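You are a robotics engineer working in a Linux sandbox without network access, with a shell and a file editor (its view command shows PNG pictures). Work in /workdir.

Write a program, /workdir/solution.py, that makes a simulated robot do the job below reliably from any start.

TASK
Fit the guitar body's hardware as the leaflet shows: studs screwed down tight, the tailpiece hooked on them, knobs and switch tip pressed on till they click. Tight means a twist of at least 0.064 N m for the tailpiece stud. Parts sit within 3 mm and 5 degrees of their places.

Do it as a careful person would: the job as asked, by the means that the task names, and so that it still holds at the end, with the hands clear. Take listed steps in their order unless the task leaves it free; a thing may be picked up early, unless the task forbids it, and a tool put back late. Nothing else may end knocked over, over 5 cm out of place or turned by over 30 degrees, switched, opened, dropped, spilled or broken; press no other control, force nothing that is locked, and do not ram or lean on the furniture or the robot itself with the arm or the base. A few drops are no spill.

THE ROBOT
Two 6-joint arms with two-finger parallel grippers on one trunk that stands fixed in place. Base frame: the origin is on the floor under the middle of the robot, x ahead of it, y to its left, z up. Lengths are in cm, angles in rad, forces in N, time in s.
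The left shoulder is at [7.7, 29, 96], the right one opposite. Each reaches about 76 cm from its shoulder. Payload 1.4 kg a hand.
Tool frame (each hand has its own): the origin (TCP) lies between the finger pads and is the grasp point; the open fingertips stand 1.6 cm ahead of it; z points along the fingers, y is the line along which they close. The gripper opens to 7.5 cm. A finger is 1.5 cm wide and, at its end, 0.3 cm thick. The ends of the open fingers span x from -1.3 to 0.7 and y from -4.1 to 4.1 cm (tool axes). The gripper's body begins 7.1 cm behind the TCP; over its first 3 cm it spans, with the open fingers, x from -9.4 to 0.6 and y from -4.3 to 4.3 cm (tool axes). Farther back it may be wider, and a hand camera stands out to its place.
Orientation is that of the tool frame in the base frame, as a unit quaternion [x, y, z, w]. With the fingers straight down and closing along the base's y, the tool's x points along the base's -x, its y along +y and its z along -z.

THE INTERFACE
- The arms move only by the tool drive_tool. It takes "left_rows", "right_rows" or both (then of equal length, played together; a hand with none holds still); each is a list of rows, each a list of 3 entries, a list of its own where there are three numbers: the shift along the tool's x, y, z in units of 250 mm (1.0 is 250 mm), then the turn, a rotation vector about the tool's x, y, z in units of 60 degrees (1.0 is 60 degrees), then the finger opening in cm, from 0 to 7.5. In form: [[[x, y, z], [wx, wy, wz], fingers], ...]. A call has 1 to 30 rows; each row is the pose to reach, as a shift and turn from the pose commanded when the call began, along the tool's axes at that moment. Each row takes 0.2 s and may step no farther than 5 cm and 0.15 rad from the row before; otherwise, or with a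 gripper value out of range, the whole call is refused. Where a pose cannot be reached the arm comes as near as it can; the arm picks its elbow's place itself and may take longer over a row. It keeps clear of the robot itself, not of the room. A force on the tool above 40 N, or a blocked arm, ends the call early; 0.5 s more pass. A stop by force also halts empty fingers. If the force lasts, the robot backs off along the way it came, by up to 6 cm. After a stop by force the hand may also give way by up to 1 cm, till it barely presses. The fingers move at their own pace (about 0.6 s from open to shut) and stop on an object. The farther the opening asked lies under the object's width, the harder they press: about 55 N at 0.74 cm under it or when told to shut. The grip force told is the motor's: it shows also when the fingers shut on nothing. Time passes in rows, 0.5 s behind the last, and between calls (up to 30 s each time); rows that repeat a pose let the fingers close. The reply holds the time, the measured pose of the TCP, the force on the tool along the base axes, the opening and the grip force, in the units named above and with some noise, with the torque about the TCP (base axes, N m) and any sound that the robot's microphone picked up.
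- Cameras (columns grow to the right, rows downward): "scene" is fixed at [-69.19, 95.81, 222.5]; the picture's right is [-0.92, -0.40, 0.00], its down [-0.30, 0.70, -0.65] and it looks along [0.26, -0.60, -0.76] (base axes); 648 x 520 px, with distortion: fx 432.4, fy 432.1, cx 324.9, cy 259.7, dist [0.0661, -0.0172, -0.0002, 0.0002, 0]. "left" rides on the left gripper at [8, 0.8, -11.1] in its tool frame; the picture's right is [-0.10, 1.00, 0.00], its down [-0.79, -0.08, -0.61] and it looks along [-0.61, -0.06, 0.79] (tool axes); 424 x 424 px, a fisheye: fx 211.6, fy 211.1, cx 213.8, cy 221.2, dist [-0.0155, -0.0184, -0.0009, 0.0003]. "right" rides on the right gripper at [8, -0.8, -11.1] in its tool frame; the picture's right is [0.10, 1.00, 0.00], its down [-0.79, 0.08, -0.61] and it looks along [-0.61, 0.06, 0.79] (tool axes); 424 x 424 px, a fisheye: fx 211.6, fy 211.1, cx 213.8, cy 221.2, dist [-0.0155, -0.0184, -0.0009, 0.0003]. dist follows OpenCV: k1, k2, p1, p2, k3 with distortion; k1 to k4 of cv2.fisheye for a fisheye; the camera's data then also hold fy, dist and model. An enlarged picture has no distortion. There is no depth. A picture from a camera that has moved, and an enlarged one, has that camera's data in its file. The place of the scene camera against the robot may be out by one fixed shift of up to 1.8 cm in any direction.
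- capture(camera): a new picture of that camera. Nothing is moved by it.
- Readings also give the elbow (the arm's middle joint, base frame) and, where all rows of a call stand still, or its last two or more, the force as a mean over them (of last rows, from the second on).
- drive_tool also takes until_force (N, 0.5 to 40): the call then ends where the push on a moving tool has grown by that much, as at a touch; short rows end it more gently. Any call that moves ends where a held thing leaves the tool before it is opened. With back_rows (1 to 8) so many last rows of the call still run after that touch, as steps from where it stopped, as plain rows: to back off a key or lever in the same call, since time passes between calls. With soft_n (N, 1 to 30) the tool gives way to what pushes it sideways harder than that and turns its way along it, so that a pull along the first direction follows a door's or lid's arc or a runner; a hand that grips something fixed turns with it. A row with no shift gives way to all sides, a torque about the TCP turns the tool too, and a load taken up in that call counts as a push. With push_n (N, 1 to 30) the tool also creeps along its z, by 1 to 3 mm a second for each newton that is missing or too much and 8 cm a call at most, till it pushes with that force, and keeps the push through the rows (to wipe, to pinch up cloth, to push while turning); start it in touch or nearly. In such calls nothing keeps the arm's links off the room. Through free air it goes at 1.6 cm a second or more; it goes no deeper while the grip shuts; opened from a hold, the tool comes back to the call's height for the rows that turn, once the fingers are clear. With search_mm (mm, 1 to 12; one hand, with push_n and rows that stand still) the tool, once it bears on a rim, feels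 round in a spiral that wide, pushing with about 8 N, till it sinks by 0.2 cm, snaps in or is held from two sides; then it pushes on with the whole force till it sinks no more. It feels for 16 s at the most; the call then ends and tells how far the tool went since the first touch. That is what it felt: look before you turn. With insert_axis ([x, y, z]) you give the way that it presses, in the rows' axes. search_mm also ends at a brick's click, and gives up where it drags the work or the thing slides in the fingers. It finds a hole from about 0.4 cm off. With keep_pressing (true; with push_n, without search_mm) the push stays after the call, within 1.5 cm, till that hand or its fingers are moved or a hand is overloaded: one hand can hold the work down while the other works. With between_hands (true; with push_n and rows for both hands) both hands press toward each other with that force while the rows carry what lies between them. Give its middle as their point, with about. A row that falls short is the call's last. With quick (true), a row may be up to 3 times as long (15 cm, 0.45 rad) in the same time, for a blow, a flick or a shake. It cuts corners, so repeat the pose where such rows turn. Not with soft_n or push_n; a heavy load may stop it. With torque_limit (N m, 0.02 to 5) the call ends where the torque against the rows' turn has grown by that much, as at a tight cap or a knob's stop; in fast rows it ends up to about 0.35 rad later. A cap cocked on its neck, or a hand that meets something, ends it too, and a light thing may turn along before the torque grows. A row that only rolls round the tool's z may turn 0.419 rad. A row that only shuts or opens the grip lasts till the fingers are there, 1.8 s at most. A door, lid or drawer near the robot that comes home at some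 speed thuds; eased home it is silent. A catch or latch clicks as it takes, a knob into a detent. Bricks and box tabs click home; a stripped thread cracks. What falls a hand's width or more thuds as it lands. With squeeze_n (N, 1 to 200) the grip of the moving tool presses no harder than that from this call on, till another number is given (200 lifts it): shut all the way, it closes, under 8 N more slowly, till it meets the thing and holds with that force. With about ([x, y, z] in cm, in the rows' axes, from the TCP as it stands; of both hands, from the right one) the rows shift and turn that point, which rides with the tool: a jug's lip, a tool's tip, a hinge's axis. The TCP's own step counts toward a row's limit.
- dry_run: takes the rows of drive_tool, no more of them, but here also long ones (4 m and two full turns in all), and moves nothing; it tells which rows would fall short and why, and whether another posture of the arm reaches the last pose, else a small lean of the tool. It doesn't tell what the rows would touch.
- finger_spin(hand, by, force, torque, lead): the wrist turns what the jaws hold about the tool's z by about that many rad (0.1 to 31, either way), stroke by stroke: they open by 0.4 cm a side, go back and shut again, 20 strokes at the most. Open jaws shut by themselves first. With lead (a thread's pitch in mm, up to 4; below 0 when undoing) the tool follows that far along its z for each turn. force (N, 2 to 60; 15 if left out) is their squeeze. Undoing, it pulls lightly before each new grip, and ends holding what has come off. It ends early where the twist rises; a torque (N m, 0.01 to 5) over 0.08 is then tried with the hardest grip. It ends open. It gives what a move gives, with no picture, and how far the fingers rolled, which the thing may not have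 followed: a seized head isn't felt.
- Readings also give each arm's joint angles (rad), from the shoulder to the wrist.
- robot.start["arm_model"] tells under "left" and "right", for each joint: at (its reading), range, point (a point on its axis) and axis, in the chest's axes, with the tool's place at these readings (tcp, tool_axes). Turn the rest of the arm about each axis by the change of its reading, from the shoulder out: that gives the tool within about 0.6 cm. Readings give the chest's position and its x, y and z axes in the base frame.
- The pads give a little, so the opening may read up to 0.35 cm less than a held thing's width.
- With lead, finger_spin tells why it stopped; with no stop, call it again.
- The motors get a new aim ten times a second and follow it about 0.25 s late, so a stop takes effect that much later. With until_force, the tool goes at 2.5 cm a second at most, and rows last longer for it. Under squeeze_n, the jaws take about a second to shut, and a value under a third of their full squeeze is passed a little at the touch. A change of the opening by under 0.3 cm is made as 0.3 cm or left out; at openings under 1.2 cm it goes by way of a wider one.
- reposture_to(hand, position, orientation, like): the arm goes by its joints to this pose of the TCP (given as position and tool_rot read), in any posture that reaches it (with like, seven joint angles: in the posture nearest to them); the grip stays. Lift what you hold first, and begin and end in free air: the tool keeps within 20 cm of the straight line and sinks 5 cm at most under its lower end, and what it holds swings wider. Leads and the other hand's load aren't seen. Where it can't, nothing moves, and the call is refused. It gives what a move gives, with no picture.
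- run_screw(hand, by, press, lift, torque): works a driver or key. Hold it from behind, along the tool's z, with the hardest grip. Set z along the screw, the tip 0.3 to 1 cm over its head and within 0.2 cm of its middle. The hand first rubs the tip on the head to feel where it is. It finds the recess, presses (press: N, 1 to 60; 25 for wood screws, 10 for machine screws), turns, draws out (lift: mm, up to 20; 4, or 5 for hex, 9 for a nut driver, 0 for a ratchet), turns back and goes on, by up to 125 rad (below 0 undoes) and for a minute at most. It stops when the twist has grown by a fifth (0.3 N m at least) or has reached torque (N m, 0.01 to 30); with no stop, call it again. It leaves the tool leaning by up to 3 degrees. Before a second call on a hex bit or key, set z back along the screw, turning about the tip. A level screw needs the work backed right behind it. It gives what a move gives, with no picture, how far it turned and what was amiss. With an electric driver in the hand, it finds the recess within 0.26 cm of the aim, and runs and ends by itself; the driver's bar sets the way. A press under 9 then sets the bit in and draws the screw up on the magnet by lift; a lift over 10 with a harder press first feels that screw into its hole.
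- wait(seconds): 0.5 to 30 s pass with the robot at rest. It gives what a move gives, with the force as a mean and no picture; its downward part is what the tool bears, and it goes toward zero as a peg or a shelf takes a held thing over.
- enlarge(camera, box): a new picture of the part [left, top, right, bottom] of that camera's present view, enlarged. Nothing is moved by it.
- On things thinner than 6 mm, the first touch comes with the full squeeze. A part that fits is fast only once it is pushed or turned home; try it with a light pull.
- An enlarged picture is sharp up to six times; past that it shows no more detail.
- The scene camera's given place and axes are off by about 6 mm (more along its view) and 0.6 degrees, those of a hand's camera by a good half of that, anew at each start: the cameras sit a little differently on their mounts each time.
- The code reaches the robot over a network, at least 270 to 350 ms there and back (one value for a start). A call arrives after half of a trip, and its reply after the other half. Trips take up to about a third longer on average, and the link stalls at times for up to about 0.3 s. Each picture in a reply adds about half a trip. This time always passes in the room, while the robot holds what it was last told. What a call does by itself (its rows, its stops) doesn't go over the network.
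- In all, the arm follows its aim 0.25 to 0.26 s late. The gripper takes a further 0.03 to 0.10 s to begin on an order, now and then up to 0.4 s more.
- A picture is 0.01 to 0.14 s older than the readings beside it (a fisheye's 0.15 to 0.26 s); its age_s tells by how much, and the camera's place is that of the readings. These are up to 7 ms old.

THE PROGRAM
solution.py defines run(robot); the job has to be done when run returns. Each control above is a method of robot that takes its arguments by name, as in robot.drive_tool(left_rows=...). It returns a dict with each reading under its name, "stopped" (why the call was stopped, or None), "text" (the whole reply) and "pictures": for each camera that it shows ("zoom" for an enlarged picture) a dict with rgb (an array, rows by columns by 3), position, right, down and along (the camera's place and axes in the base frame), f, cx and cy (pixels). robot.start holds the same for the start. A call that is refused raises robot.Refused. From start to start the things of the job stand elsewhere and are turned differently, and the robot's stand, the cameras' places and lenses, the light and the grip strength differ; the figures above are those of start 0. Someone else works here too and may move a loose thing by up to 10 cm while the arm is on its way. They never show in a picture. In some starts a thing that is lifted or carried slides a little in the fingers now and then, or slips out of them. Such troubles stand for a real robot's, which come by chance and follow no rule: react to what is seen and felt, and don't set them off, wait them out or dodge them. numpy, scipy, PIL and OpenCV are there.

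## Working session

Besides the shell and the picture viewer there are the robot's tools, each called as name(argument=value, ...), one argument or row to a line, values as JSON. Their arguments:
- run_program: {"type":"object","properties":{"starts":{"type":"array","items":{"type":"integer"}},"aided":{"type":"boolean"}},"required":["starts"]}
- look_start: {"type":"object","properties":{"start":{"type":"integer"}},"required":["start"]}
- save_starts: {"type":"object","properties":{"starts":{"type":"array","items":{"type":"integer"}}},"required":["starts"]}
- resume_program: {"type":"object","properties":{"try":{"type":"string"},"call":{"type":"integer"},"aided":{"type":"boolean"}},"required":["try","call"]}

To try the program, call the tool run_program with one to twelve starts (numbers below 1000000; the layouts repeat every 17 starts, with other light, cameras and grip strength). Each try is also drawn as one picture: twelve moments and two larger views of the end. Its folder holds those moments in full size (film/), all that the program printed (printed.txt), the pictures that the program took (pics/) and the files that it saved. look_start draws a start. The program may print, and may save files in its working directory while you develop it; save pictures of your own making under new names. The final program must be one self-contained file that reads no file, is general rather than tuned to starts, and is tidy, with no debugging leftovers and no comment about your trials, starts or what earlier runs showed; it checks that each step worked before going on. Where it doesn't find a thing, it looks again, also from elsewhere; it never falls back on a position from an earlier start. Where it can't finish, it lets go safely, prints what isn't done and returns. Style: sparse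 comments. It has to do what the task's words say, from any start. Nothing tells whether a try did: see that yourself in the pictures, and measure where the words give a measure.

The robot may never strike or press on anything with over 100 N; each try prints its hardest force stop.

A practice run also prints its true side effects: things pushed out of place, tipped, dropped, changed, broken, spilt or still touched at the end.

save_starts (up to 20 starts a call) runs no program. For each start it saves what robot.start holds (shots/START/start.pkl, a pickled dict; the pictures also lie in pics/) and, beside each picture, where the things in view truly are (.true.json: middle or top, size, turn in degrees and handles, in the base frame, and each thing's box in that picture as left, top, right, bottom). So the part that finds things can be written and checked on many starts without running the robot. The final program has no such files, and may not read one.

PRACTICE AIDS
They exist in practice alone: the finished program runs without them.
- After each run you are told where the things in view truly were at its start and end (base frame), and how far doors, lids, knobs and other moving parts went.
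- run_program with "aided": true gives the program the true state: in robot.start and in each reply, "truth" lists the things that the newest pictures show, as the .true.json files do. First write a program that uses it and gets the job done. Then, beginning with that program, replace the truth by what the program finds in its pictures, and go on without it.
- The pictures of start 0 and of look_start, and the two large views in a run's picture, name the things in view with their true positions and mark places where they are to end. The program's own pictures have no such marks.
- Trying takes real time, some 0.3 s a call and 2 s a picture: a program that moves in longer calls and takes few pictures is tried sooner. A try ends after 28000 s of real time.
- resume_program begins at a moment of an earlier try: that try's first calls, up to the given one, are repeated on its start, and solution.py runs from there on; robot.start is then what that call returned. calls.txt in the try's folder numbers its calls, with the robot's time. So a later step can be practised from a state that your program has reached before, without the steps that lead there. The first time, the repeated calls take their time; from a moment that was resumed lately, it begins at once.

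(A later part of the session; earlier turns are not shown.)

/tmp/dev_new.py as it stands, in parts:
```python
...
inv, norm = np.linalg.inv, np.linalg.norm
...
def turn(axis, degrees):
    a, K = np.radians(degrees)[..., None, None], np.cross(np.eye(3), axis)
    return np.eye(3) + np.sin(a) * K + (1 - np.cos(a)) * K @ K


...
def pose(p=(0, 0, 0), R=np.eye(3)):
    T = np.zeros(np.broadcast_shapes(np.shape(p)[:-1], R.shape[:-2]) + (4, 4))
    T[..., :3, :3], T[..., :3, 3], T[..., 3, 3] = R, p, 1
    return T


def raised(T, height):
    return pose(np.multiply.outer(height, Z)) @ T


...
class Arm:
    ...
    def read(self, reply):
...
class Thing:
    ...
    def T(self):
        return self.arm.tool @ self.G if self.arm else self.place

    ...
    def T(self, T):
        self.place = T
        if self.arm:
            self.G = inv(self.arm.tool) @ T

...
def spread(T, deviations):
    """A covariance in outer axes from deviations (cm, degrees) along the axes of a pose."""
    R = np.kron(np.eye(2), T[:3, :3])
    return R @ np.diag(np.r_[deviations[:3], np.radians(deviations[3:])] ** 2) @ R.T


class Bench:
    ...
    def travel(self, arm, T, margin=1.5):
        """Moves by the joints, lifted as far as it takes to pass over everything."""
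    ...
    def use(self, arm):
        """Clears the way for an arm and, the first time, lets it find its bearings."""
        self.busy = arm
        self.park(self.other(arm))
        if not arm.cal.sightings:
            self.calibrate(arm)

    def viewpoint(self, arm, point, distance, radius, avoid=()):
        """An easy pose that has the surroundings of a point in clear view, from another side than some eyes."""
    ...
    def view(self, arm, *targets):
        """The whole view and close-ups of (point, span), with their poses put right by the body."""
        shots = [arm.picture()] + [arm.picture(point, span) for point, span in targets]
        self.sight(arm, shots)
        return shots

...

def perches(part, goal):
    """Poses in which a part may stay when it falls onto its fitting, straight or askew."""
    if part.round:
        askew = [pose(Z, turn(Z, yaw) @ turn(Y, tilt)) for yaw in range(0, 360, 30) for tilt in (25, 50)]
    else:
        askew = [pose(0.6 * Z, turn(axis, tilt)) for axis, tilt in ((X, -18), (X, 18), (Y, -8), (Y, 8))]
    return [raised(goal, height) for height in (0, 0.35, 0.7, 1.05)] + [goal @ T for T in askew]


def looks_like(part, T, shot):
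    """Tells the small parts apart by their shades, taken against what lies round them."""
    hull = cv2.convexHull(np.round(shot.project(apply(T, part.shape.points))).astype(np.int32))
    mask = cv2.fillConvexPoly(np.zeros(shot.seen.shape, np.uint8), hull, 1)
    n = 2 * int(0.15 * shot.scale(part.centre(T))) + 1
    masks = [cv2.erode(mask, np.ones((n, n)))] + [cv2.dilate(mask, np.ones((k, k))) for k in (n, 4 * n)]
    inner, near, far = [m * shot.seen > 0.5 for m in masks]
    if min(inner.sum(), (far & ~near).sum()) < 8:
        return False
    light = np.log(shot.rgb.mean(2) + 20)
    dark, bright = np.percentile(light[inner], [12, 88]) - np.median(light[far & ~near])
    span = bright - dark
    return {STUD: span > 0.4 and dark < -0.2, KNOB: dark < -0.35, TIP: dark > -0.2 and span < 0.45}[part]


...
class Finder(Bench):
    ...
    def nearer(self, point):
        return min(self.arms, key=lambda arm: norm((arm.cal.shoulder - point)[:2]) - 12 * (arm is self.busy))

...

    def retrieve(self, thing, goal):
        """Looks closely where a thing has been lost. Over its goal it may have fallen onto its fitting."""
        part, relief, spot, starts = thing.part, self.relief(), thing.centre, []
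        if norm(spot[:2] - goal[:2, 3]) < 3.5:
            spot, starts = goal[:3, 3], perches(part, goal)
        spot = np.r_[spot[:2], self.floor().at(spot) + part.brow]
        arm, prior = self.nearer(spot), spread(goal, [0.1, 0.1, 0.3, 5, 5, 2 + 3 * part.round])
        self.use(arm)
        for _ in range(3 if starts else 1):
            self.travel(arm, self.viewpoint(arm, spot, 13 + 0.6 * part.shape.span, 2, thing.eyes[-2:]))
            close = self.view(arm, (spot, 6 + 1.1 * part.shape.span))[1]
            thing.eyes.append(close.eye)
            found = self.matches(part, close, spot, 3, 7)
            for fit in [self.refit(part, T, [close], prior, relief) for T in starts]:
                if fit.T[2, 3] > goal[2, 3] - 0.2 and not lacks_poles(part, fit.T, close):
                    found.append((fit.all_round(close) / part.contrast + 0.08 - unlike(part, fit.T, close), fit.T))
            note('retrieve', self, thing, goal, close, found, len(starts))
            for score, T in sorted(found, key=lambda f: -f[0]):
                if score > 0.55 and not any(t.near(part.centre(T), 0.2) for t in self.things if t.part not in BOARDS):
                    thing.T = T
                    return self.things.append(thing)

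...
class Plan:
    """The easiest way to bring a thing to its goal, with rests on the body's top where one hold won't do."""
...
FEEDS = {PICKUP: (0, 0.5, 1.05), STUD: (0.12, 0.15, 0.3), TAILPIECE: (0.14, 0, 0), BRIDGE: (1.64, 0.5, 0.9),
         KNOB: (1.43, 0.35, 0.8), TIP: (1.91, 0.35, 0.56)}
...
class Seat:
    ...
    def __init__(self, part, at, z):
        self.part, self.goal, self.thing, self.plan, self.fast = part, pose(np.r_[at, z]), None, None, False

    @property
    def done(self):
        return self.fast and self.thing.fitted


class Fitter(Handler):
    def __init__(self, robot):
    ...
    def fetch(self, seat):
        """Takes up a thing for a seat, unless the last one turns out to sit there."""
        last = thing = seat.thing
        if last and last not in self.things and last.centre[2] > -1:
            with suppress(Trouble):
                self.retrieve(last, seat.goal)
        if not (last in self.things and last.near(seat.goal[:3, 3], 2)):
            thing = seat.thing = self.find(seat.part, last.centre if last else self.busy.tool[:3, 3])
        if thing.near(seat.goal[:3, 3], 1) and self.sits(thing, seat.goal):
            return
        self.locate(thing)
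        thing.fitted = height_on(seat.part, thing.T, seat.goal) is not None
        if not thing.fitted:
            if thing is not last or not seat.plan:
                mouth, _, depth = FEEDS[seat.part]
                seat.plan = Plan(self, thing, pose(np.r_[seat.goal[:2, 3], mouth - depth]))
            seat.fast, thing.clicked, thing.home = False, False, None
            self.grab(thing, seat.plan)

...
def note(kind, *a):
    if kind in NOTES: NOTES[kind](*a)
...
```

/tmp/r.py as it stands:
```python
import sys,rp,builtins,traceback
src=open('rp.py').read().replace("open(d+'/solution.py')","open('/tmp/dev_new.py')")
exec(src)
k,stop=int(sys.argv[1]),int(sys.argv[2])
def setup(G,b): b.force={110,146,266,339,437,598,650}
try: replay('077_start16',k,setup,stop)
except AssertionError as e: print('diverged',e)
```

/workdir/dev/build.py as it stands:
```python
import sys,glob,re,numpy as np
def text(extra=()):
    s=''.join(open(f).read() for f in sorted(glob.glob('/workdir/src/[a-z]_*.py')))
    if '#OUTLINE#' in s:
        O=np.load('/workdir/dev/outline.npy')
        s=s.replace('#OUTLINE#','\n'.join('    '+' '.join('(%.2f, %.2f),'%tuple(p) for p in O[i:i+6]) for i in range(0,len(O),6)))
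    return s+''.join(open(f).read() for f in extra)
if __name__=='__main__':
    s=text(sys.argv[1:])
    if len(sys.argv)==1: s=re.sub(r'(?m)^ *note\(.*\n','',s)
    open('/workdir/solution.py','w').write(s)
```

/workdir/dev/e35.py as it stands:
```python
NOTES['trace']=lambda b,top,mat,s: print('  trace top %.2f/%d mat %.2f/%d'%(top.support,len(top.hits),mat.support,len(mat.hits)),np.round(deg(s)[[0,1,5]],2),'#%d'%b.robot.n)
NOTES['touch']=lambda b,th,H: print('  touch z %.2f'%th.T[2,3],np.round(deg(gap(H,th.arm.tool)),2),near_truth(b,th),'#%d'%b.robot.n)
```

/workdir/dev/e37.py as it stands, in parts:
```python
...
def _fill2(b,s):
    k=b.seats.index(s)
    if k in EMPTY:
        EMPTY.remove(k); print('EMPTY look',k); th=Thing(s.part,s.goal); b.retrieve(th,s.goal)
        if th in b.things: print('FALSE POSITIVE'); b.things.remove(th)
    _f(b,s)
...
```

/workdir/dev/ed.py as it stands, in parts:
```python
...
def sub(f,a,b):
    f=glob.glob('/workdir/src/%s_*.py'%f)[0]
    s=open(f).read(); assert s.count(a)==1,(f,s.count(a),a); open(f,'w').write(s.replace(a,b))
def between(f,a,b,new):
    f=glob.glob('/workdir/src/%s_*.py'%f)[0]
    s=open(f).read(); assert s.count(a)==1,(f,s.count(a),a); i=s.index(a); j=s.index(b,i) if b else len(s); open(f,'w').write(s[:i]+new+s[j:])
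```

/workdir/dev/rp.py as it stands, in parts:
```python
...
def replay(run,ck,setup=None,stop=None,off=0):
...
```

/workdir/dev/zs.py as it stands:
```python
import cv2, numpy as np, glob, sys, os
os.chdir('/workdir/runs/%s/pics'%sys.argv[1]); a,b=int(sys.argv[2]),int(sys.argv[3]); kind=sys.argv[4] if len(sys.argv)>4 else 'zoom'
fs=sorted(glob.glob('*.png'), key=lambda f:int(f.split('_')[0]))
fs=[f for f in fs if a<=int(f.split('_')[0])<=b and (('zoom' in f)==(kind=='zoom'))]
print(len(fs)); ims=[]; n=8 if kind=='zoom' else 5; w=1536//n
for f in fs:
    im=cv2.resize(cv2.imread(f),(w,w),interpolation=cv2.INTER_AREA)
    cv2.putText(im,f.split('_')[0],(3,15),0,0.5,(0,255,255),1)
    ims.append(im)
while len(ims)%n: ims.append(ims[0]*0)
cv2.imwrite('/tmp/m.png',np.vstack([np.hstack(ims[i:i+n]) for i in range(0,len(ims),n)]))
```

```bash
cd /workdir/dev; cat > /tmp/e.py <<'E'
from ed import *
between('k',"def perches(part, goal):","def looks_like(",'''def perches(part, rest):
    """Poses in which a part may stay when it falls onto its fitting, straight or askew."""
    if part.round:
        tilts = [turn(Z, yaw) @ turn(Y, tilt) for yaw in range(0, 360, 30) for tilt in (25, 50)]
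    else:
        tilts = [turn(X, -18), turn(X, 18), turn(Y, -8), turn(Y, 8)]
    return [raised(rest, height) for height in (-0.15, 0.1, 0.45)] + [rest @ pose(0.4 * Z, R) for R in tilts]


''')
sub('k','''    def retrieve(self, thing, goal):
        """Looks closely where a thing has been lost. Over its goal it may have fallen onto its fitting."""''','''    def retrieve(self, thing, rest):
        """Looks closely where a thing has been lost. Over its fitting it may have fallen as far as the pose rest."""''')
sub('k',"""        if norm(spot[:2] - goal[:2, 3]) < 3.5:
            spot, starts = goal[:3, 3], perches(part, goal)
""","""        if norm(spot[:2] - rest[:2, 3]) < 3.5:
            spot, starts = rest[:3, 3], perches(part, rest)
""")
sub('k',"spread(goal, [0.1, 0.1, 0.3, 5, 5, 2 + 3 * part.round])","spread(rest, [0.1, 0.1, 0.3, 5, 5, 2 + 3 * part.round])")
sub('k',"fit.T[2, 3] > goal[2, 3] - 0.2 and","fit.T[2, 3] > rest[2, 3] - 0.4 and")
sub('k',"note('retrieve', self, thing, goal,","note('retrieve', self, thing, rest,")
sub('n',"self.retrieve(last, seat.goal)","self.retrieve(last, seat.rest)")
sub('n',"""                mouth, _, depth = FEEDS[seat.part]
                seat.plan = Plan(self, thing, pose(np.r_[seat.goal[:2, 3], mouth - depth]))
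""","""                seat.plan = Plan(self, thing, seat.rest)
""")
sub('n',"""pose(np.r_[at, z]), None, None, False
""","""pose(np.r_[at, z]), None, None, False

    @property
    def rest(self):
        \"\"\"The pose to which the part sinks by itself.\"\"\"
        mouth, _, depth = FEEDS[self.part]
        return pose(np.r_[self.goal[:2, 3], mouth - depth])
""")
E
PYTHONPATH=$PYTHONPATH:. python3 /tmp/e.py; sed -i 's/b.retrieve(th,s.goal)/b.retrieve(th,s.rest)/' e37.py
cd ..; python3 dev/build.py dev/hz.py dev/e32.py dev/e35.py dev/e37.py dev/e33.py; cp solution.py /tmp/dev_new.py; cd dev
cat > /tmp/r0.py <<'E'
import sys
src=open('rp.py').read().replace("open(d+'/solution.py')","open('/tmp/dev_new.py')")
exec(src)
def setup(G,b):
    b.force={146}; G['EMPTY'].discard(0)
    def retr(b,th,goal): pass
    s=b.seats[0]; th=G['Thing'](s.part,s.goal); arm=b.nearer(s.goal[:3,3]); np=G['np']
    spot=np.r_[s.goal[:2,3],s.part.brow]; b.use(arm); b.travel(arm,b.viewpoint(arm,spot,13+.6*s.part.shape.span,2,[])); b.view(arm,(spot,6+1.1*s.part.shape.span))
try: replay('077_start16',0,setup,148)
except AssertionError as e: print('diverged',e)
E
for a in "0 112" "1 268" "2 341" "3 439" "5 600" "6 652" "7 717" "9 1093"; do (PYTHONPATH=$PYTHONPATH:. python3 /tmp/r.py $a 2>&1 | grep "retrieve\|EMPTY\|DROP\|FALSE\|diverged\|Error" > "/tmp/o_${a% *}.txt") & done; python3 /tmp/r0.py 2>&1 | grep "retrieve\|DROP\|Error\|diver" > /tmp/o_a.txt; wait; cat /tmp/o_?.txt | cut -c1-150
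```

```text
EMPTY look 0
  retrieve pickup [0] [0.   0.   1.12] ax h0 t0.0 true-est [  8.8  -27.85  -4.42] y-83 t0 #110
diverged (112, 'capture', 'drive_tool')
DROP 1 pickup
  retrieve pickup [0.02] [-0.21 -0.52  1.11] ax h1 t1.0 true-est [ 0.21  0.07 -1.21] y89 t0 #263
  retrieve pickup [0.91 0.89 0.87 0.87] [ 0.02 -0.37 -0.13] ax h0 t0.7 true-est [-0.02 -0.08  0.03] y89 t0 #266
EMPTY look 2
  retrieve stud [0.31 0.28 0.26 0.25] [4.16 8.89 0.64] ax h-173 t2.9 true-est [-22.66   6.56  -4.44] y176 t90 #274
  retrieve stud [0.22 0.2  0.2  0.2 ] [3.6  8.82 1.06] ax h-179 t21.3 true-est [ 3.   28.63 -4.86] y38 t90 #278
  retrieve stud [0.23 0.22 0.22 0.21] [3.99 8.39 1.19] ax h-135 t22.8 true-est [-22.49   7.06  -4.99] y176 t90 #281
DROP 2 stud
  retrieve stud [0.78 0.77 0.76 0.56] [4.12 8.81 0.99] ax h165 t1.2 true-est [-0.02 -0.06 -0.09] y89 t0 #339
DROP 3 stud
  retrieve stud [0.68 0.66 0.65 0.27] [-4.12  8.75  1.1 ] ax h132 t0.7 true-est [ 0.02 -0.   -0.2 ] y102 t0 #437
EMPTY look 5
  retrieve bridge [0.27 0.27 0.27 0.27] [-0.1   4.24  1.33] ax h0 t10.1 true-est [ 6.2  26.11 -2.83] y-89 t0 #559
  retrieve bridge [0.22 0.21 0.2  0.2 ] [-0.08  4.15  1.14] ax h0 t4.4 true-est [ 6.18 26.2  -2.64] y-89 t0 #562
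  retrieve bridge [0.32 0.22 0.21 0.21] [0.15 1.43 0.58] ax h0 t1.4 true-est [ 5.95 28.92 -2.08] y-89 t0 #565
DROP 5 bridge
  retrieve bridge [0.9  0.9  0.89 0.81] [0.   4.23 1.27] ax h0 t0.9 true-est [-0.   -0.08  0.03] y-90 t0 #598
EMPTY look 6
  retrieve knob [0.19 0.18 0.17 0.17] [-9.58  1.58  1.49] ax h-108 t48.0 true-est [  1.58 -28.33  -4.49] y-41 t34 #604
  retrieve knob [ 0.   -0.   -0.   -0.01] [0.   0.   0.79] ax h0 t0.0 true-est [ -8.   -26.75  -3.79] y-41 t34 #607
  retrieve knob [ 0.   -0.02 -0.03 -0.03] [0.   0.   0.79] ax h0 t0.0 true-est [ -8.   -26.75  -3.79] y-41 t34 #610
DROP 6 knob
  retrieve knob [0.58 0.5  0.48 0.41] [-9.26  2.22  1.49] ax h160 t1.3 true-est [ 0.06 -0.07 -0.29] y-55 t0 #644
  retrieve knob [0.61 0.48 0.46 0.34] [-9.23  2.21  1.26] ax h-102 t0.6 true-est [ 0.03 -0.06 -0.06] y-55 t0 #647
  retrieve knob [0.66 0.65 0.45 0.34] [-9.25  2.21  1.24] ax h-64 t0.2 true-est [ 0.05 -0.06 -0.04] y-55 t0 #650
DROP 7 knob
  retrieve knob [0.19 0.18 0.18 0.18] [-11.13   7.54   1.66] ax h65 t31.1 true-est [ 4.53  0.71 -0.86] y-151 t180 #709
  retrieve knob [ 0.   -0.01 -0.02 -0.02] [0.   0.   0.79] ax h0 t0.0 true-est [-9.2   2.15  0.31] y-55 t0 #712
  retrieve knob [ 0.   -0.02 -0.02 -0.03] [0.   0.   0.79] ax h0 t0.0 true-est [-9.2   2.15  0.31] y-55 t0 #715
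DROP 0 pickup
  retrieve pickup [0.79 0.69 0.68 0.67] [ 0.03 -9.49  0.69] ax h-1 t16.3 true-est [-0.03  0.14 -0.19] y-90 t22 #146
```

```bash
cd /workdir; python3 dev/build.py; python3 dev/lint.py; cp solution.py dev/final_v3.py; diff dev/final_v2.py solution.py
```

```text
unused def run
1358a1359,1367
> def perches(part, rest):
>     """Poses in which a part may stay when it falls onto its fitting, straight or askew."""
>     if part.round:
>         tilts = [turn(Z, yaw) @ turn(Y, tilt) for yaw in range(0, 360, 30) for tilt in (25, 50)]
>     else:
>         tilts = [turn(X, -18), turn(X, 18), turn(Y, -8), turn(Y, 8)]
>     return [raised(rest, height) for height in (-0.15, 0.1, 0.45)] + [rest @ pose(0.4 * Z, R) for R in tilts]
> 
> 
1384a1394,1397
> def unlike(part, T, shot):
>     return 0.17 * (part in SMALL and not looks_like(part, T, shot)) + 0.25 * lacks_poles(part, T, shot)
> 
> 
1426,1427c1439
<                 score -= 0.17 * (part in SMALL and not looks_like(part, fit.T, shot))
<                 found.append((score - 0.25 * lacks_poles(part, fit.T, shot), fit.T))
---
>                 found.append((score - unlike(part, fit.T, shot), fit.T))
1544a1557,1577
>     def retrieve(self, thing, rest):
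>         """Looks closely where a thing has been lost. Over its fitting it may have fallen as far as the pose rest."""
>         part, relief, spot, starts = thing.part, self.relief(), thing.centre, []
>         if norm(spot[:2] - rest[:2, 3]) < 3.5:
>             spot, starts = rest[:3, 3], perches(part, rest)
>         spot = np.r_[spot[:2], self.floor().at(spot) + part.brow]
>         arm, prior = self.nearer(spot), spread(rest, [0.1, 0.1, 0.3, 5, 5, 2 + 3 * part.round])
>         self.use(arm)
>         for _ in range(3 if starts else 1):
>             self.travel(arm, self.viewpoint(arm, spot, 13 + 0.6 * part.shape.span, 2, thing.eyes[-2:]))
>             close = self.view(arm, (spot, 6 + 1.1 * part.shape.span))[1]
>             thing.eyes.append(close.eye)
>             found = self.matches(part, close, spot, 3, 7)
>             for fit in [self.refit(part, T, [close], prior, relief) for T in starts]:
>                 if fit.T[2, 3] > rest[2, 3] - 0.4 and not lacks_poles(part, fit.T, close):
>                     found.append((fit.all_round(close) / part.contrast + 0.08 - unlike(part, fit.T, close), fit.T))
>             for score, T in sorted(found, key=lambda f: -f[0]):
>                 if score > 0.55 and not any(t.near(part.centre(T), 0.2) for t in self.things if t.part not in BOARDS):
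>                     thing.T = T
>                     return self.things.append(thing)
> 
2006a2040,2045
>     def rest(self):
>         """The pose to which the part sinks by itself."""
>         mouth, _, depth = FEEDS[self.part]
>         return pose(np.r_[self.goal[:2, 3], mouth - depth])
> 
>     @property
2033a2073,2075
>         if last and last not in self.things and last.centre[2] > -1:
>             with suppress(Trouble):
>                 self.retrieve(last, seat.rest)
2042,2043c2084
<                 mouth, _, depth = FEEDS[seat.part]
<                 seat.plan = Plan(self, thing, pose(np.r_[seat.goal[:2, 3], mouth - depth]))
---
>                 seat.plan = Plan(self, thing, seat.rest)
```

run_program(
  starts=[119,121,124],
)

```text
start 119: the program ran to its end; ended at 1867 s after 999 calls; force stops 0; side effects: none; picture: runs/078_start119/film.png
truly, at the start (base frame, cm): soapbar pickup middle [58.9, -27.5, 75.1], turned -95.0 degrees; soapbar pickup middle [61.4, -33.4, 75.1], turned 89.0 degrees; tailpiece middle [58.6, 30.5, 77.0], turned -89.0 degrees; bridge middle [58.6, 35.8, 76.9], turned -89.0 degrees; tailpiece stud middle [34.5, 29.4, 74.6], turned 113.0 degrees; control knob middle [45.4, -26.2, 75.8], turned 41.0 degrees; control knob middle [74.2, -24.2, 74.8], turned -144.0 degrees; control knob middle [39.5, -32.6, 75.8], turned -110.0 degrees; switch tip middle [40.7, -26.5, 75.4], turned 64.0 degrees; guitar body middle [49.5, 3.0, 77.3], turned -90.0 degrees; knob board middle [39.4, -26.4, 74.8], turned -99.0 degrees; parts board middle [52.1, 33.2, 75.1], turned -89.0 degrees
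truly, at the end (base frame, cm): soapbar pickup middle [49.4, -6.4, 78.3], turned -89.0 degrees; soapbar pickup middle [49.3, 2.4, 78.3], turned -89.0 degrees; tailpiece middle [49.2, 11.8, 79.1], turned -89.0 degrees; bridge middle [49.3, 7.1, 79.7], turned -89.0 degrees; tailpiece stud middle [53.3, 11.7, 78.6], turned 71.0 degrees; tailpiece stud middle [45.1, 11.6, 78.6], turned 75.0 degrees; control knob middle [38.0, 10.1, 79.5], turned 118.0 degrees; control knob middle [39.6, 15.5, 79.5], turned -83.0 degrees; control knob middle [40.1, 4.9, 79.5], turned -60.0 degrees; switch tip middle [40.5, -9.8, 80.1], turned 124.0 degrees; purple power lead middle [38.7, 57.5, 74.3]; bass ukulele neck middle [39.0, -64.5, 75.4], turned -90.0 degrees; purple power plug middle [48.5, 53.5, 74.6], turned -90.0 degrees; purple power plug middle [48.5, 61.5, 74.6], turned -90.0 degrees; knob board middle [39.4, -26.4, 74.8], turned -99.0 degrees; orange patch plug middle [48.6, 68.5, 74.7], turned -90.0 degrees
All the hardware is fitted.

start 121: the program ran to its end; ended at 1750 s after 888 calls; force stops 0; side effects: none; picture: runs/078_start121/film.png
truly, at the start (base frame, cm): soapbar pickup middle [44.7, -28.7, 75.1], turned -94.0 degrees; soapbar pickup middle [48.0, -35.2, 75.1], turned -94.0 degrees; tailpiece middle [46.5, 24.1, 77.0], turned -90.0 degrees; bridge middle [46.5, 29.5, 76.9], turned -90.0 degrees; tailpiece stud middle [22.8, 22.2, 74.6], turned 99.0 degrees; control knob middle [21.6, -37.1, 74.8], turned -108.0 degrees; control knob middle [21.5, -28.2, 74.8], turned 9.0 degrees; control knob middle [37.3, -45.7, 74.8], turned 35.0 degrees; guitar body middle [39.5, -2.0, 77.3], turned -90.0 degrees; knob board middle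 [31.5, -31.5, 74.8], turned -90.0 degrees; parts board middle [40.0, 27.0, 75.1], turned -90.0 degrees
truly, at the end (base frame, cm): soapbar pickup middle [39.5, -2.4, 78.3], turned -90.0 degrees; soapbar pickup middle [39.5, -11.2, 78.3], turned -90.0 degrees; tailpiece middle [39.5, 6.9, 79.1], turned -90.0 degrees; bridge middle [39.5, 2.2, 79.7], turned -90.0 degrees; tailpiece stud middle [43.6, 6.8, 78.6], turned 18.0 degrees; tailpiece stud middle [35.4, 6.8, 78.6], turned 25.0 degrees; control knob middle [30.3, 0.2, 79.5], turned -91.0 degrees; control knob middle [28.3, 5.4, 79.5], turned 9.0 degrees; control knob middle [29.9, 10.8, 79.5], turned 85.0 degrees; switch tip middle [30.5, -14.5, 80.1], turned -114.0 degrees; purple power lead middle [28.7, 52.5, 74.3]; purple power plug middle [38.5, 48.5, 74.6], turned -90.0 degrees; purple power plug middle [38.5, 56.5, 74.6], turned -90.0 degrees; bass ukulele neck middle [29.0, -69.5, 75.4], turned -90.0 degrees; orange patch plug middle [38.6, 63.5, 74.7], turned -90.0 degrees; knob board middle [31.5, -31.5, 74.8], turned -90.0 degrees
Trying again: the pickup is gone
All the hardware is fitted.

start 124: the program ran to its end; ended at 1807 s after 946 calls; force stops 0; side effects: none; picture: runs/078_start124/film.png
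truly, at the start (base frame, cm): soapbar pickup middle [47.6, -25.2, 75.1], turned 29.0 degrees; soapbar pickup middle [57.4, -28.3, 75.1], turned -42.0 degrees; tailpiece middle [47.2, 33.0, 77.0], turned -90.0 degrees; bridge middle [47.2, 38.3, 76.9], turned -90.0 degrees; tailpiece stud middle [29.4, 45.5, 74.6], turned 0.0 degrees; tailpiece stud middle [61.2, 28.5, 74.6], turned -89.0 degrees; control knob middle [26.8, -28.5, 75.3], turned -173.0 degrees; control knob middle [43.1, -15.2, 74.8], turned 59.0 degrees; control knob middle [35.1, -33.8, 74.8], turned 88.0 degrees; switch tip middle [28.0, -33.8, 74.4], turned -87.0 degrees; guitar body middle [39.5, 8.0, 77.3], turned -90.0 degrees; bass ukulele neck middle [29.0, -59.5, 75.4], turned -90.0 degrees; parts board middle [40.7, 35.8, 75.1], turned -90.0 degrees; knob board middle [30.4, -20.9, 74.8], turned -84.0 degrees; leaflet middle [70.5, -0.2, 87.3], turned -90.0 degrees
truly, at the end (base frame, cm): soapbar pickup middle [39.5, -1.2, 78.3], turned 90.0 degrees; soapbar pickup middle [39.5, 7.6, 78.3], turned -90.0 degrees; tailpiece middle [39.5, 17.0, 79.1], turned -90.0 degrees; bridge middle [39.5, 12.2, 79.7], turned -90.0 degrees; tailpiece stud middle [43.6, 16.8, 78.6], turned 74.0 degrees; tailpiece stud middle [35.4, 16.8, 78.6], turned 109.0 degrees; control knob middle [30.3, 10.2, 79.5], turned 52.0 degrees; control knob middle [29.9, 20.8, 79.5], turned 77.0 degrees; control knob middle [28.3, 15.4, 79.5], turned 155.0 degrees; switch tip middle [30.5, -4.5, 80.1], turned -146.0 degrees; bass ukulele neck middle [29.0, -59.5, 75.4], turned -90.0 degrees; parts board middle [40.7, 35.8, 75.1], turned -90.0 degrees; knob board middle [30.4, -20.9, 74.8], turned -84.0 degrees
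Trying again: the right arm was held up (stopped in row 6 (right hand): the held thing left the tool; the commanded pose is now the measured one)
Trying again: the switch tip is not under the hand
Trying again: the switch tip is gone
All the hardware is fitted.
```

run_program(
  starts=[122,123,128],
)

```text
start 122: the program ran to its end; ended at 1343 s after 634 calls; force stops 0; side effects: none; picture: runs/079_start122/film.png
truly, at the start (base frame, cm): soapbar pickup middle [38.5, -21.5, 75.1], turned -47.0 degrees; soapbar pickup middle [40.2, -29.3, 75.1], turned 94.0 degrees; tailpiece middle [38.4, 28.6, 77.0], turned -87.0 degrees; bridge middle [38.1, 33.9, 76.9], turned -87.0 degrees; tailpiece stud middle [49.9, 28.5, 74.6], turned -12.0 degrees; control knob middle [49.6, -36.4, 74.8], turned -123.0 degrees; control knob middle [50.2, -29.5, 74.8], turned 76.0 degrees; control knob middle [51.7, -19.1, 74.8], turned 104.0 degrees; switch tip middle [36.6, -34.2, 74.4], turned -30.0 degrees; guitar body middle [34.5, 3.0, 77.3], turned -90.0 degrees; knob board middle [26.5, -26.5, 74.8], turned -90.0 degrees; parts board middle [31.7, 31.0, 75.1], turned -87.0 degrees; leaflet middle [68.5, -7.3, 87.3], turned -82.0 degrees
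truly, at the end (base frame, cm): soapbar pickup middle [34.5, -6.2, 78.3], turned -90.0 degrees; soapbar pickup middle [34.5, 2.6, 78.3], turned 90.0 degrees; tailpiece middle [38.4, 28.6, 77.0], turned -87.0 degrees; bridge middle [31.3, 8.8, 79.0], turned -87.0 degrees; tailpiece stud middle [49.9, 28.5, 74.6], turned -12.0 degrees; tailpiece stud middle [38.6, 11.8, 78.6], turned 40.0 degrees; control knob middle [49.6, -36.4, 74.8], turned -123.0 degrees; control knob middle [50.2, -29.5, 74.8], turned 76.0 degrees; control knob middle [51.7, -19.1, 74.8], turned 104.0 degrees; purple power lead middle [23.7, 57.5, 74.3]; purple power plug middle [33.5, 53.5, 74.6], turned -90.0 degrees; bass ukulele neck middle [24.0, -64.5, 75.4], turned -90.0 degrees; purple power plug middle [33.5, 61.5, 74.6], turned -90.0 degrees; parts board middle [31.8, 31.0, 75.1], turned -87.0 degrees; orange patch plug middle [33.6, 68.5, 74.7], turned -90.0 degrees; knob board middle [26.5, -26.5, 74.8], turned -90.0 degrees
Trying again: the stud is not under the hand
Trying again: the fingers missed the stud
Trying again: the stud is not under the hand
Trying again: the stud is not under the hand
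Trying again: the stud is not under the hand
Trying again: the stud is not under the hand
Trying again: the stud is not under the hand
Trying again: the stud is not under the hand
Trying again: the stud is not under the hand
Trying again: the stud is not under the hand
Trying again: the stud is not under the hand
Trying again: the fingers missed the stud
Trying again: the fingers missed the stud
Trying again: the fingers missed the stud
Trying again: the fingers missed the stud
Trying again: the fingers missed the stud
Trying again: the fingers missed the stud
Trying again: the stud is not under the hand
Giving up: the stud would not go into its place
Not fitted: stud, tailpiece, bridge, knob, knob, knob, switch tip

start 123: the program ran to its end; ended at 1724 s after 933 calls; force stops 0; side effects: none; picture: runs/079_start123/film.png
truly, at the start (base frame, cm): soapbar pickup middle [49.0, -12.2, 75.1], turned -64.0 degrees; soapbar pickup middle [43.8, -23.6, 75.1], turned -70.0 degrees; tailpiece middle [43.6, 40.7, 77.0], turned -89.0 degrees; bridge middle [43.6, 46.1, 76.9], turned -89.0 degrees; tailpiece stud middle [60.8, 37.3, 74.6], turned -43.0 degrees; tailpiece stud middle [47.7, 34.3, 74.6], turned 124.0 degrees; control knob middle [53.3, -26.0, 74.8], turned 36.0 degrees; control knob middle [40.8, -12.8, 74.8], turned 20.0 degrees; control knob middle [28.0, -20.7, 75.8], turned 164.0 degrees; switch tip middle [29.9, -8.9, 74.4], turned -100.0 degrees; bass ukulele neck middle [29.0, -54.5, 75.4], turned -90.0 degrees; guitar body middle [39.5, 13.0, 77.3], turned -90.0 degrees; knob board middle [29.1, -18.6, 74.8], turned -104.0 degrees; parts board middle [37.1, 43.5, 75.1], turned -89.0 degrees; leaflet middle [69.8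, 5.6, 87.3], turned -91.0 degrees
truly, at the end (base frame, cm): soapbar pickup middle [39.5, 12.6, 78.3], turned -90.0 degrees; soapbar pickup middle [39.5, 3.9, 78.3], turned -90.0 degrees; tailpiece middle [39.5, 22.0, 79.1], turned -89.0 degrees; bridge middle [39.5, 17.2, 79.7], turned -90.0 degrees; tailpiece stud middle [35.4, 21.8, 78.6], turned 80.0 degrees; tailpiece stud middle [43.6, 21.8, 78.6], turned 120.0 degrees; control knob middle [29.9, 25.8, 79.5], turned 41.0 degrees; control knob middle [28.3, 20.4, 79.5], turned -25.0 degrees; control knob middle [30.3, 15.2, 79.5], turned 119.0 degrees; switch tip middle [30.5, 0.5, 80.1], turned -148.0 degrees; bass ukulele neck middle [29.0, -54.5, 75.4], turned -90.0 degrees; parts board middle [37.1, 43.5, 75.1], turned -89.0 degrees; purple power lead middle [28.7, 67.5, 74.3]; purple power plug middle [38.5, 63.5, 74.6], turned -90.0 degrees; purple power plug middle [38.5, 71.5, 74.6], turned -90.0 degrees; knob board middle [29.1, -18.6, 74.8], turned -104.0 degrees
All the hardware is fitted.

start 128: the program ran to its end; ended at 656 s after 299 calls; force stops 0; side effects: none; picture: runs/079_start128/film.png
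truly, at the start (base frame, cm): soapbar pickup middle [73.7, -18.2, 75.1], turned 108.0 degrees; soapbar pickup middle [53.7, -19.6, 75.1], turned 35.0 degrees; tailpiece middle [56.5, 34.1, 77.0], turned -90.0 degrees; bridge middle [56.5, 39.5, 76.9], turned -90.0 degrees; tailpiece stud middle [66.8, 36.7, 74.6], turned 111.0 degrees; tailpiece stud middle [31.6, 34.1, 74.6], turned -104.0 degrees; control knob middle [42.9, -18.4, 75.8], turned 88.0 degrees; control knob middle [68.2, -26.0, 74.8], turned -36.0 degrees; control knob middle [39.0, -20.3, 75.8], turned 28.0 degrees; bass ukulele neck middle [39.0, -59.5, 75.4], turned -90.0 degrees; purple power lead middle [38.7, 62.5, 74.3]; purple power plug middle [48.5, 58.5, 74.6], turned -90.0 degrees; knob board middle [38.8, -21.5, 74.8], turned -62.0 degrees; parts board middle [50.0, 37.0, 75.1], turned -90.0 degrees; purple power plug middle [48.5, 66.5, 74.6], turned -90.0 degrees; orange patch plug middle [48.6, 73.5, 74.7], turned -90.0 degrees
truly, at the end (base frame, cm): soapbar pickup middle [45.8, 15.7, 79.9], turned -139.0 degrees; soapbar pickup middle [49.5, -1.2, 78.3], turned 90.0 degrees; tailpiece middle [56.5, 34.1, 77.0], turned -90.0 degrees; bridge middle [56.5, 39.5, 76.9], turned -90.0 degrees; tailpiece stud middle [66.8, 36.7, 74.6], turned 111.0 degrees; control knob middle [42.9, -18.4, 75.8], turned 88.0 degrees; control knob middle [68.2, -26.0, 74.8], turned -36.0 degrees; control knob middle [39.0, -20.3, 75.8], turned 28.0 degrees; bass ukulele neck middle [39.0, -59.5, 75.4], turned -90.0 degrees; purple power lead middle [38.7, 62.5, 74.3]; purple power plug middle [48.5, 58.5, 74.6], turned -90.0 degrees; parts board middle [50.0, 37.0, 75.1], turned -90.0 degrees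; purple power plug middle [48.5, 66.5, 74.6], turned -90.0 degrees; knob board middle [38.8, -21.5, 74.8], turned -62.0 degrees; orange patch plug middle [48.6, 73.5, 74.7], turned -90.0 degrees
Trying again: the left arm was held up (stopped in row 15 (left hand): the held thing left the tool; the commanded pose is now the measured one)
Giving up: no pickup is to be seen
Not fitted: pickup, stud, stud, tailpiece, bridge, knob, knob, knob, switch tip
```

```bash
cd /workdir; awk '{printf "%s:%s:%s ", $1,int($2),substr($4,1,1)}' runs/079_start122/calls.txt | fold -w 220 | tail -22 | head -14; echo; python3 dev/zs.py 079_start122 0 150; cp /tmp/m.png /tmp/m1.png; python3 dev/zs.py 079_start122 150 700; cp /tmp/m.png /tmp/m2.png; python3 dev/zs.py 079_start128 150 400; cp /tmp/m.png /tmp/m3.png;  python3 dev/zs.py 079_start128 150 400 whole; cp /tmp/m.png /tmp/m4.png
```

```text
71:344:d 172:346:d 173:347:d 174:349:d 175:350:d 176:352:d 177:354:d 178:355:d 179:357:d 180:358:d 181:360:d 182:362:d 183:363:d 184:364:c 185:364:e 186:366:d 187:368:d 188:368:c 189:369:e 190:375:d 191:375:c 192:382:d 1
93:386:d 194:386:c 195:387:e 196:392:d 197:392:c 198:393:e 199:397:d 200:401:d 201:401:c 202:402:e 203:403:d 204:405:d 205:407:d 206:408:d 207:410:d 208:412:d 209:414:d 210:416:d 211:416:e 212:422:d 213:422:c 214:422:e 2
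15:426:d 216:427:d 217:429:d 218:430:d 219:432:d 220:434:d 221:439:d 222:439:c 223:439:e 224:447:d 225:450:d 226:451:c 227:451:e 228:456:d 229:457:c 230:457:e 231:461:d 232:465:d 233:466:c 234:466:e 235:471:d 236:472:c 2
37:472:e 238:479:d 239:479:c 240:480:e 241:484:d 242:485:c 243:485:e 244:489:d 245:493:d 246:493:c 247:494:e 248:496:d 249:497:d 250:499:d 251:501:d 252:503:d 253:504:d 254:506:d 255:507:r 256:512:d 257:512:c 258:513:e 2
59:520:d 260:523:d 261:523:c 262:524:e 263:529:d 264:529:c 265:529:e 266:533:d 267:538:d 268:538:c 269:539:e 270:545:d 271:545:c 272:545:e 273:550:d 274:553:d 275:553:c 276:553:e 277:555:d 278:557:d 279:559:d 280:560:d 2
81:562:d 282:564:d 283:565:d 284:566:e 285:570:d 286:570:c 287:571:e 288:573:d 289:574:d 290:576:d 291:579:d 292:579:c 293:580:e 294:583:d 295:590:d 296:593:d 297:594:c 298:594:e 299:596:d 300:598:d 301:599:d 302:601:d 3
03:603:d 304:605:d 305:606:e 306:613:d 307:614:d 308:614:c 309:614:e 310:616:d 311:618:d 312:620:d 313:621:d 314:623:d 315:624:d 316:626:d 317:628:d 318:629:d 319:631:d 320:633:d 321:635:d 322:636:d 323:636:c 324:637:e 3
25:639:d 326:640:d 327:642:d 328:644:d 329:645:d 330:647:d 331:648:d 332:650:d 333:652:d 334:653:d 335:655:d 336:656:d 337:657:c 338:657:e 339:659:d 340:661:d 341:665:d 342:665:c 343:667:d 344:670:d 345:670:c 346:670:e 3
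47:673:d 348:674:d 349:676:d 350:678:d 351:681:d 352:683:d 353:687:d 354:688:d 355:692:d 356:694:d 357:697:d 358:699:d 359:703:d 360:705:d 361:708:d 362:710:d 363:714:d 364:715:d 365:719:d 366:721:d 367:725:d 368:727:d 3
69:730:d 370:732:d 371:736:d 372:737:d 373:741:d 374:743:d 375:747:d 376:748:d 377:752:d 378:754:d 379:758:d 380:759:d 381:763:d 382:765:d 383:769:d 384:770:d 385:774:d 386:776:d 387:780:d 388:781:d 389:785:d 390:787:d 3
91:791:d 392:792:d 393:796:d 394:798:d 395:802:d 396:803:d 397:807:d 398:809:d 399:812:d 400:814:d 401:816:d 402:816:c 403:816:e 404:818:r 405:823:d 406:823:c 407:831:d 408:831:c 409:831:e 410:837:d 411:837:c 412:837:e 4
13:845:d 414:847:d 415:847:c 416:847:e 417:851:d 418:855:d 419:856:c 420:856:e 421:861:d 422:862:c 423:862:e 424:866:d 425:871:d 426:871:c 427:872:e 428:878:d 429:878:c 430:879:e 431:882:d 432:888:d 433:889:c 434:889:e 4
35:896:d 436:896:c 437:897:e 438:900:d 439:906:d 440:907:c 441:907:e 442:914:d 443:914:c 444:915:e 445:918:d 446:922:d 447:923:c 448:923:e 449:927:d 450:927:c 451:928:e 452:935:d 453:935:c 454:936:e 455:940:d 456:941:c 4
57:941:e 458:944:d 459:948:d 460:948:c 461:949:e 462:954:d 463:954:c 464:955:e 465:962:d 466:964:d 467:964:c 468:965:e 469:972:d 470:973:c 471:973:e 472:982:d 473:983:d 474:990:d 475:990:c 476:991:e 477:998:d 478:1003:d 

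46
90
28
43
```

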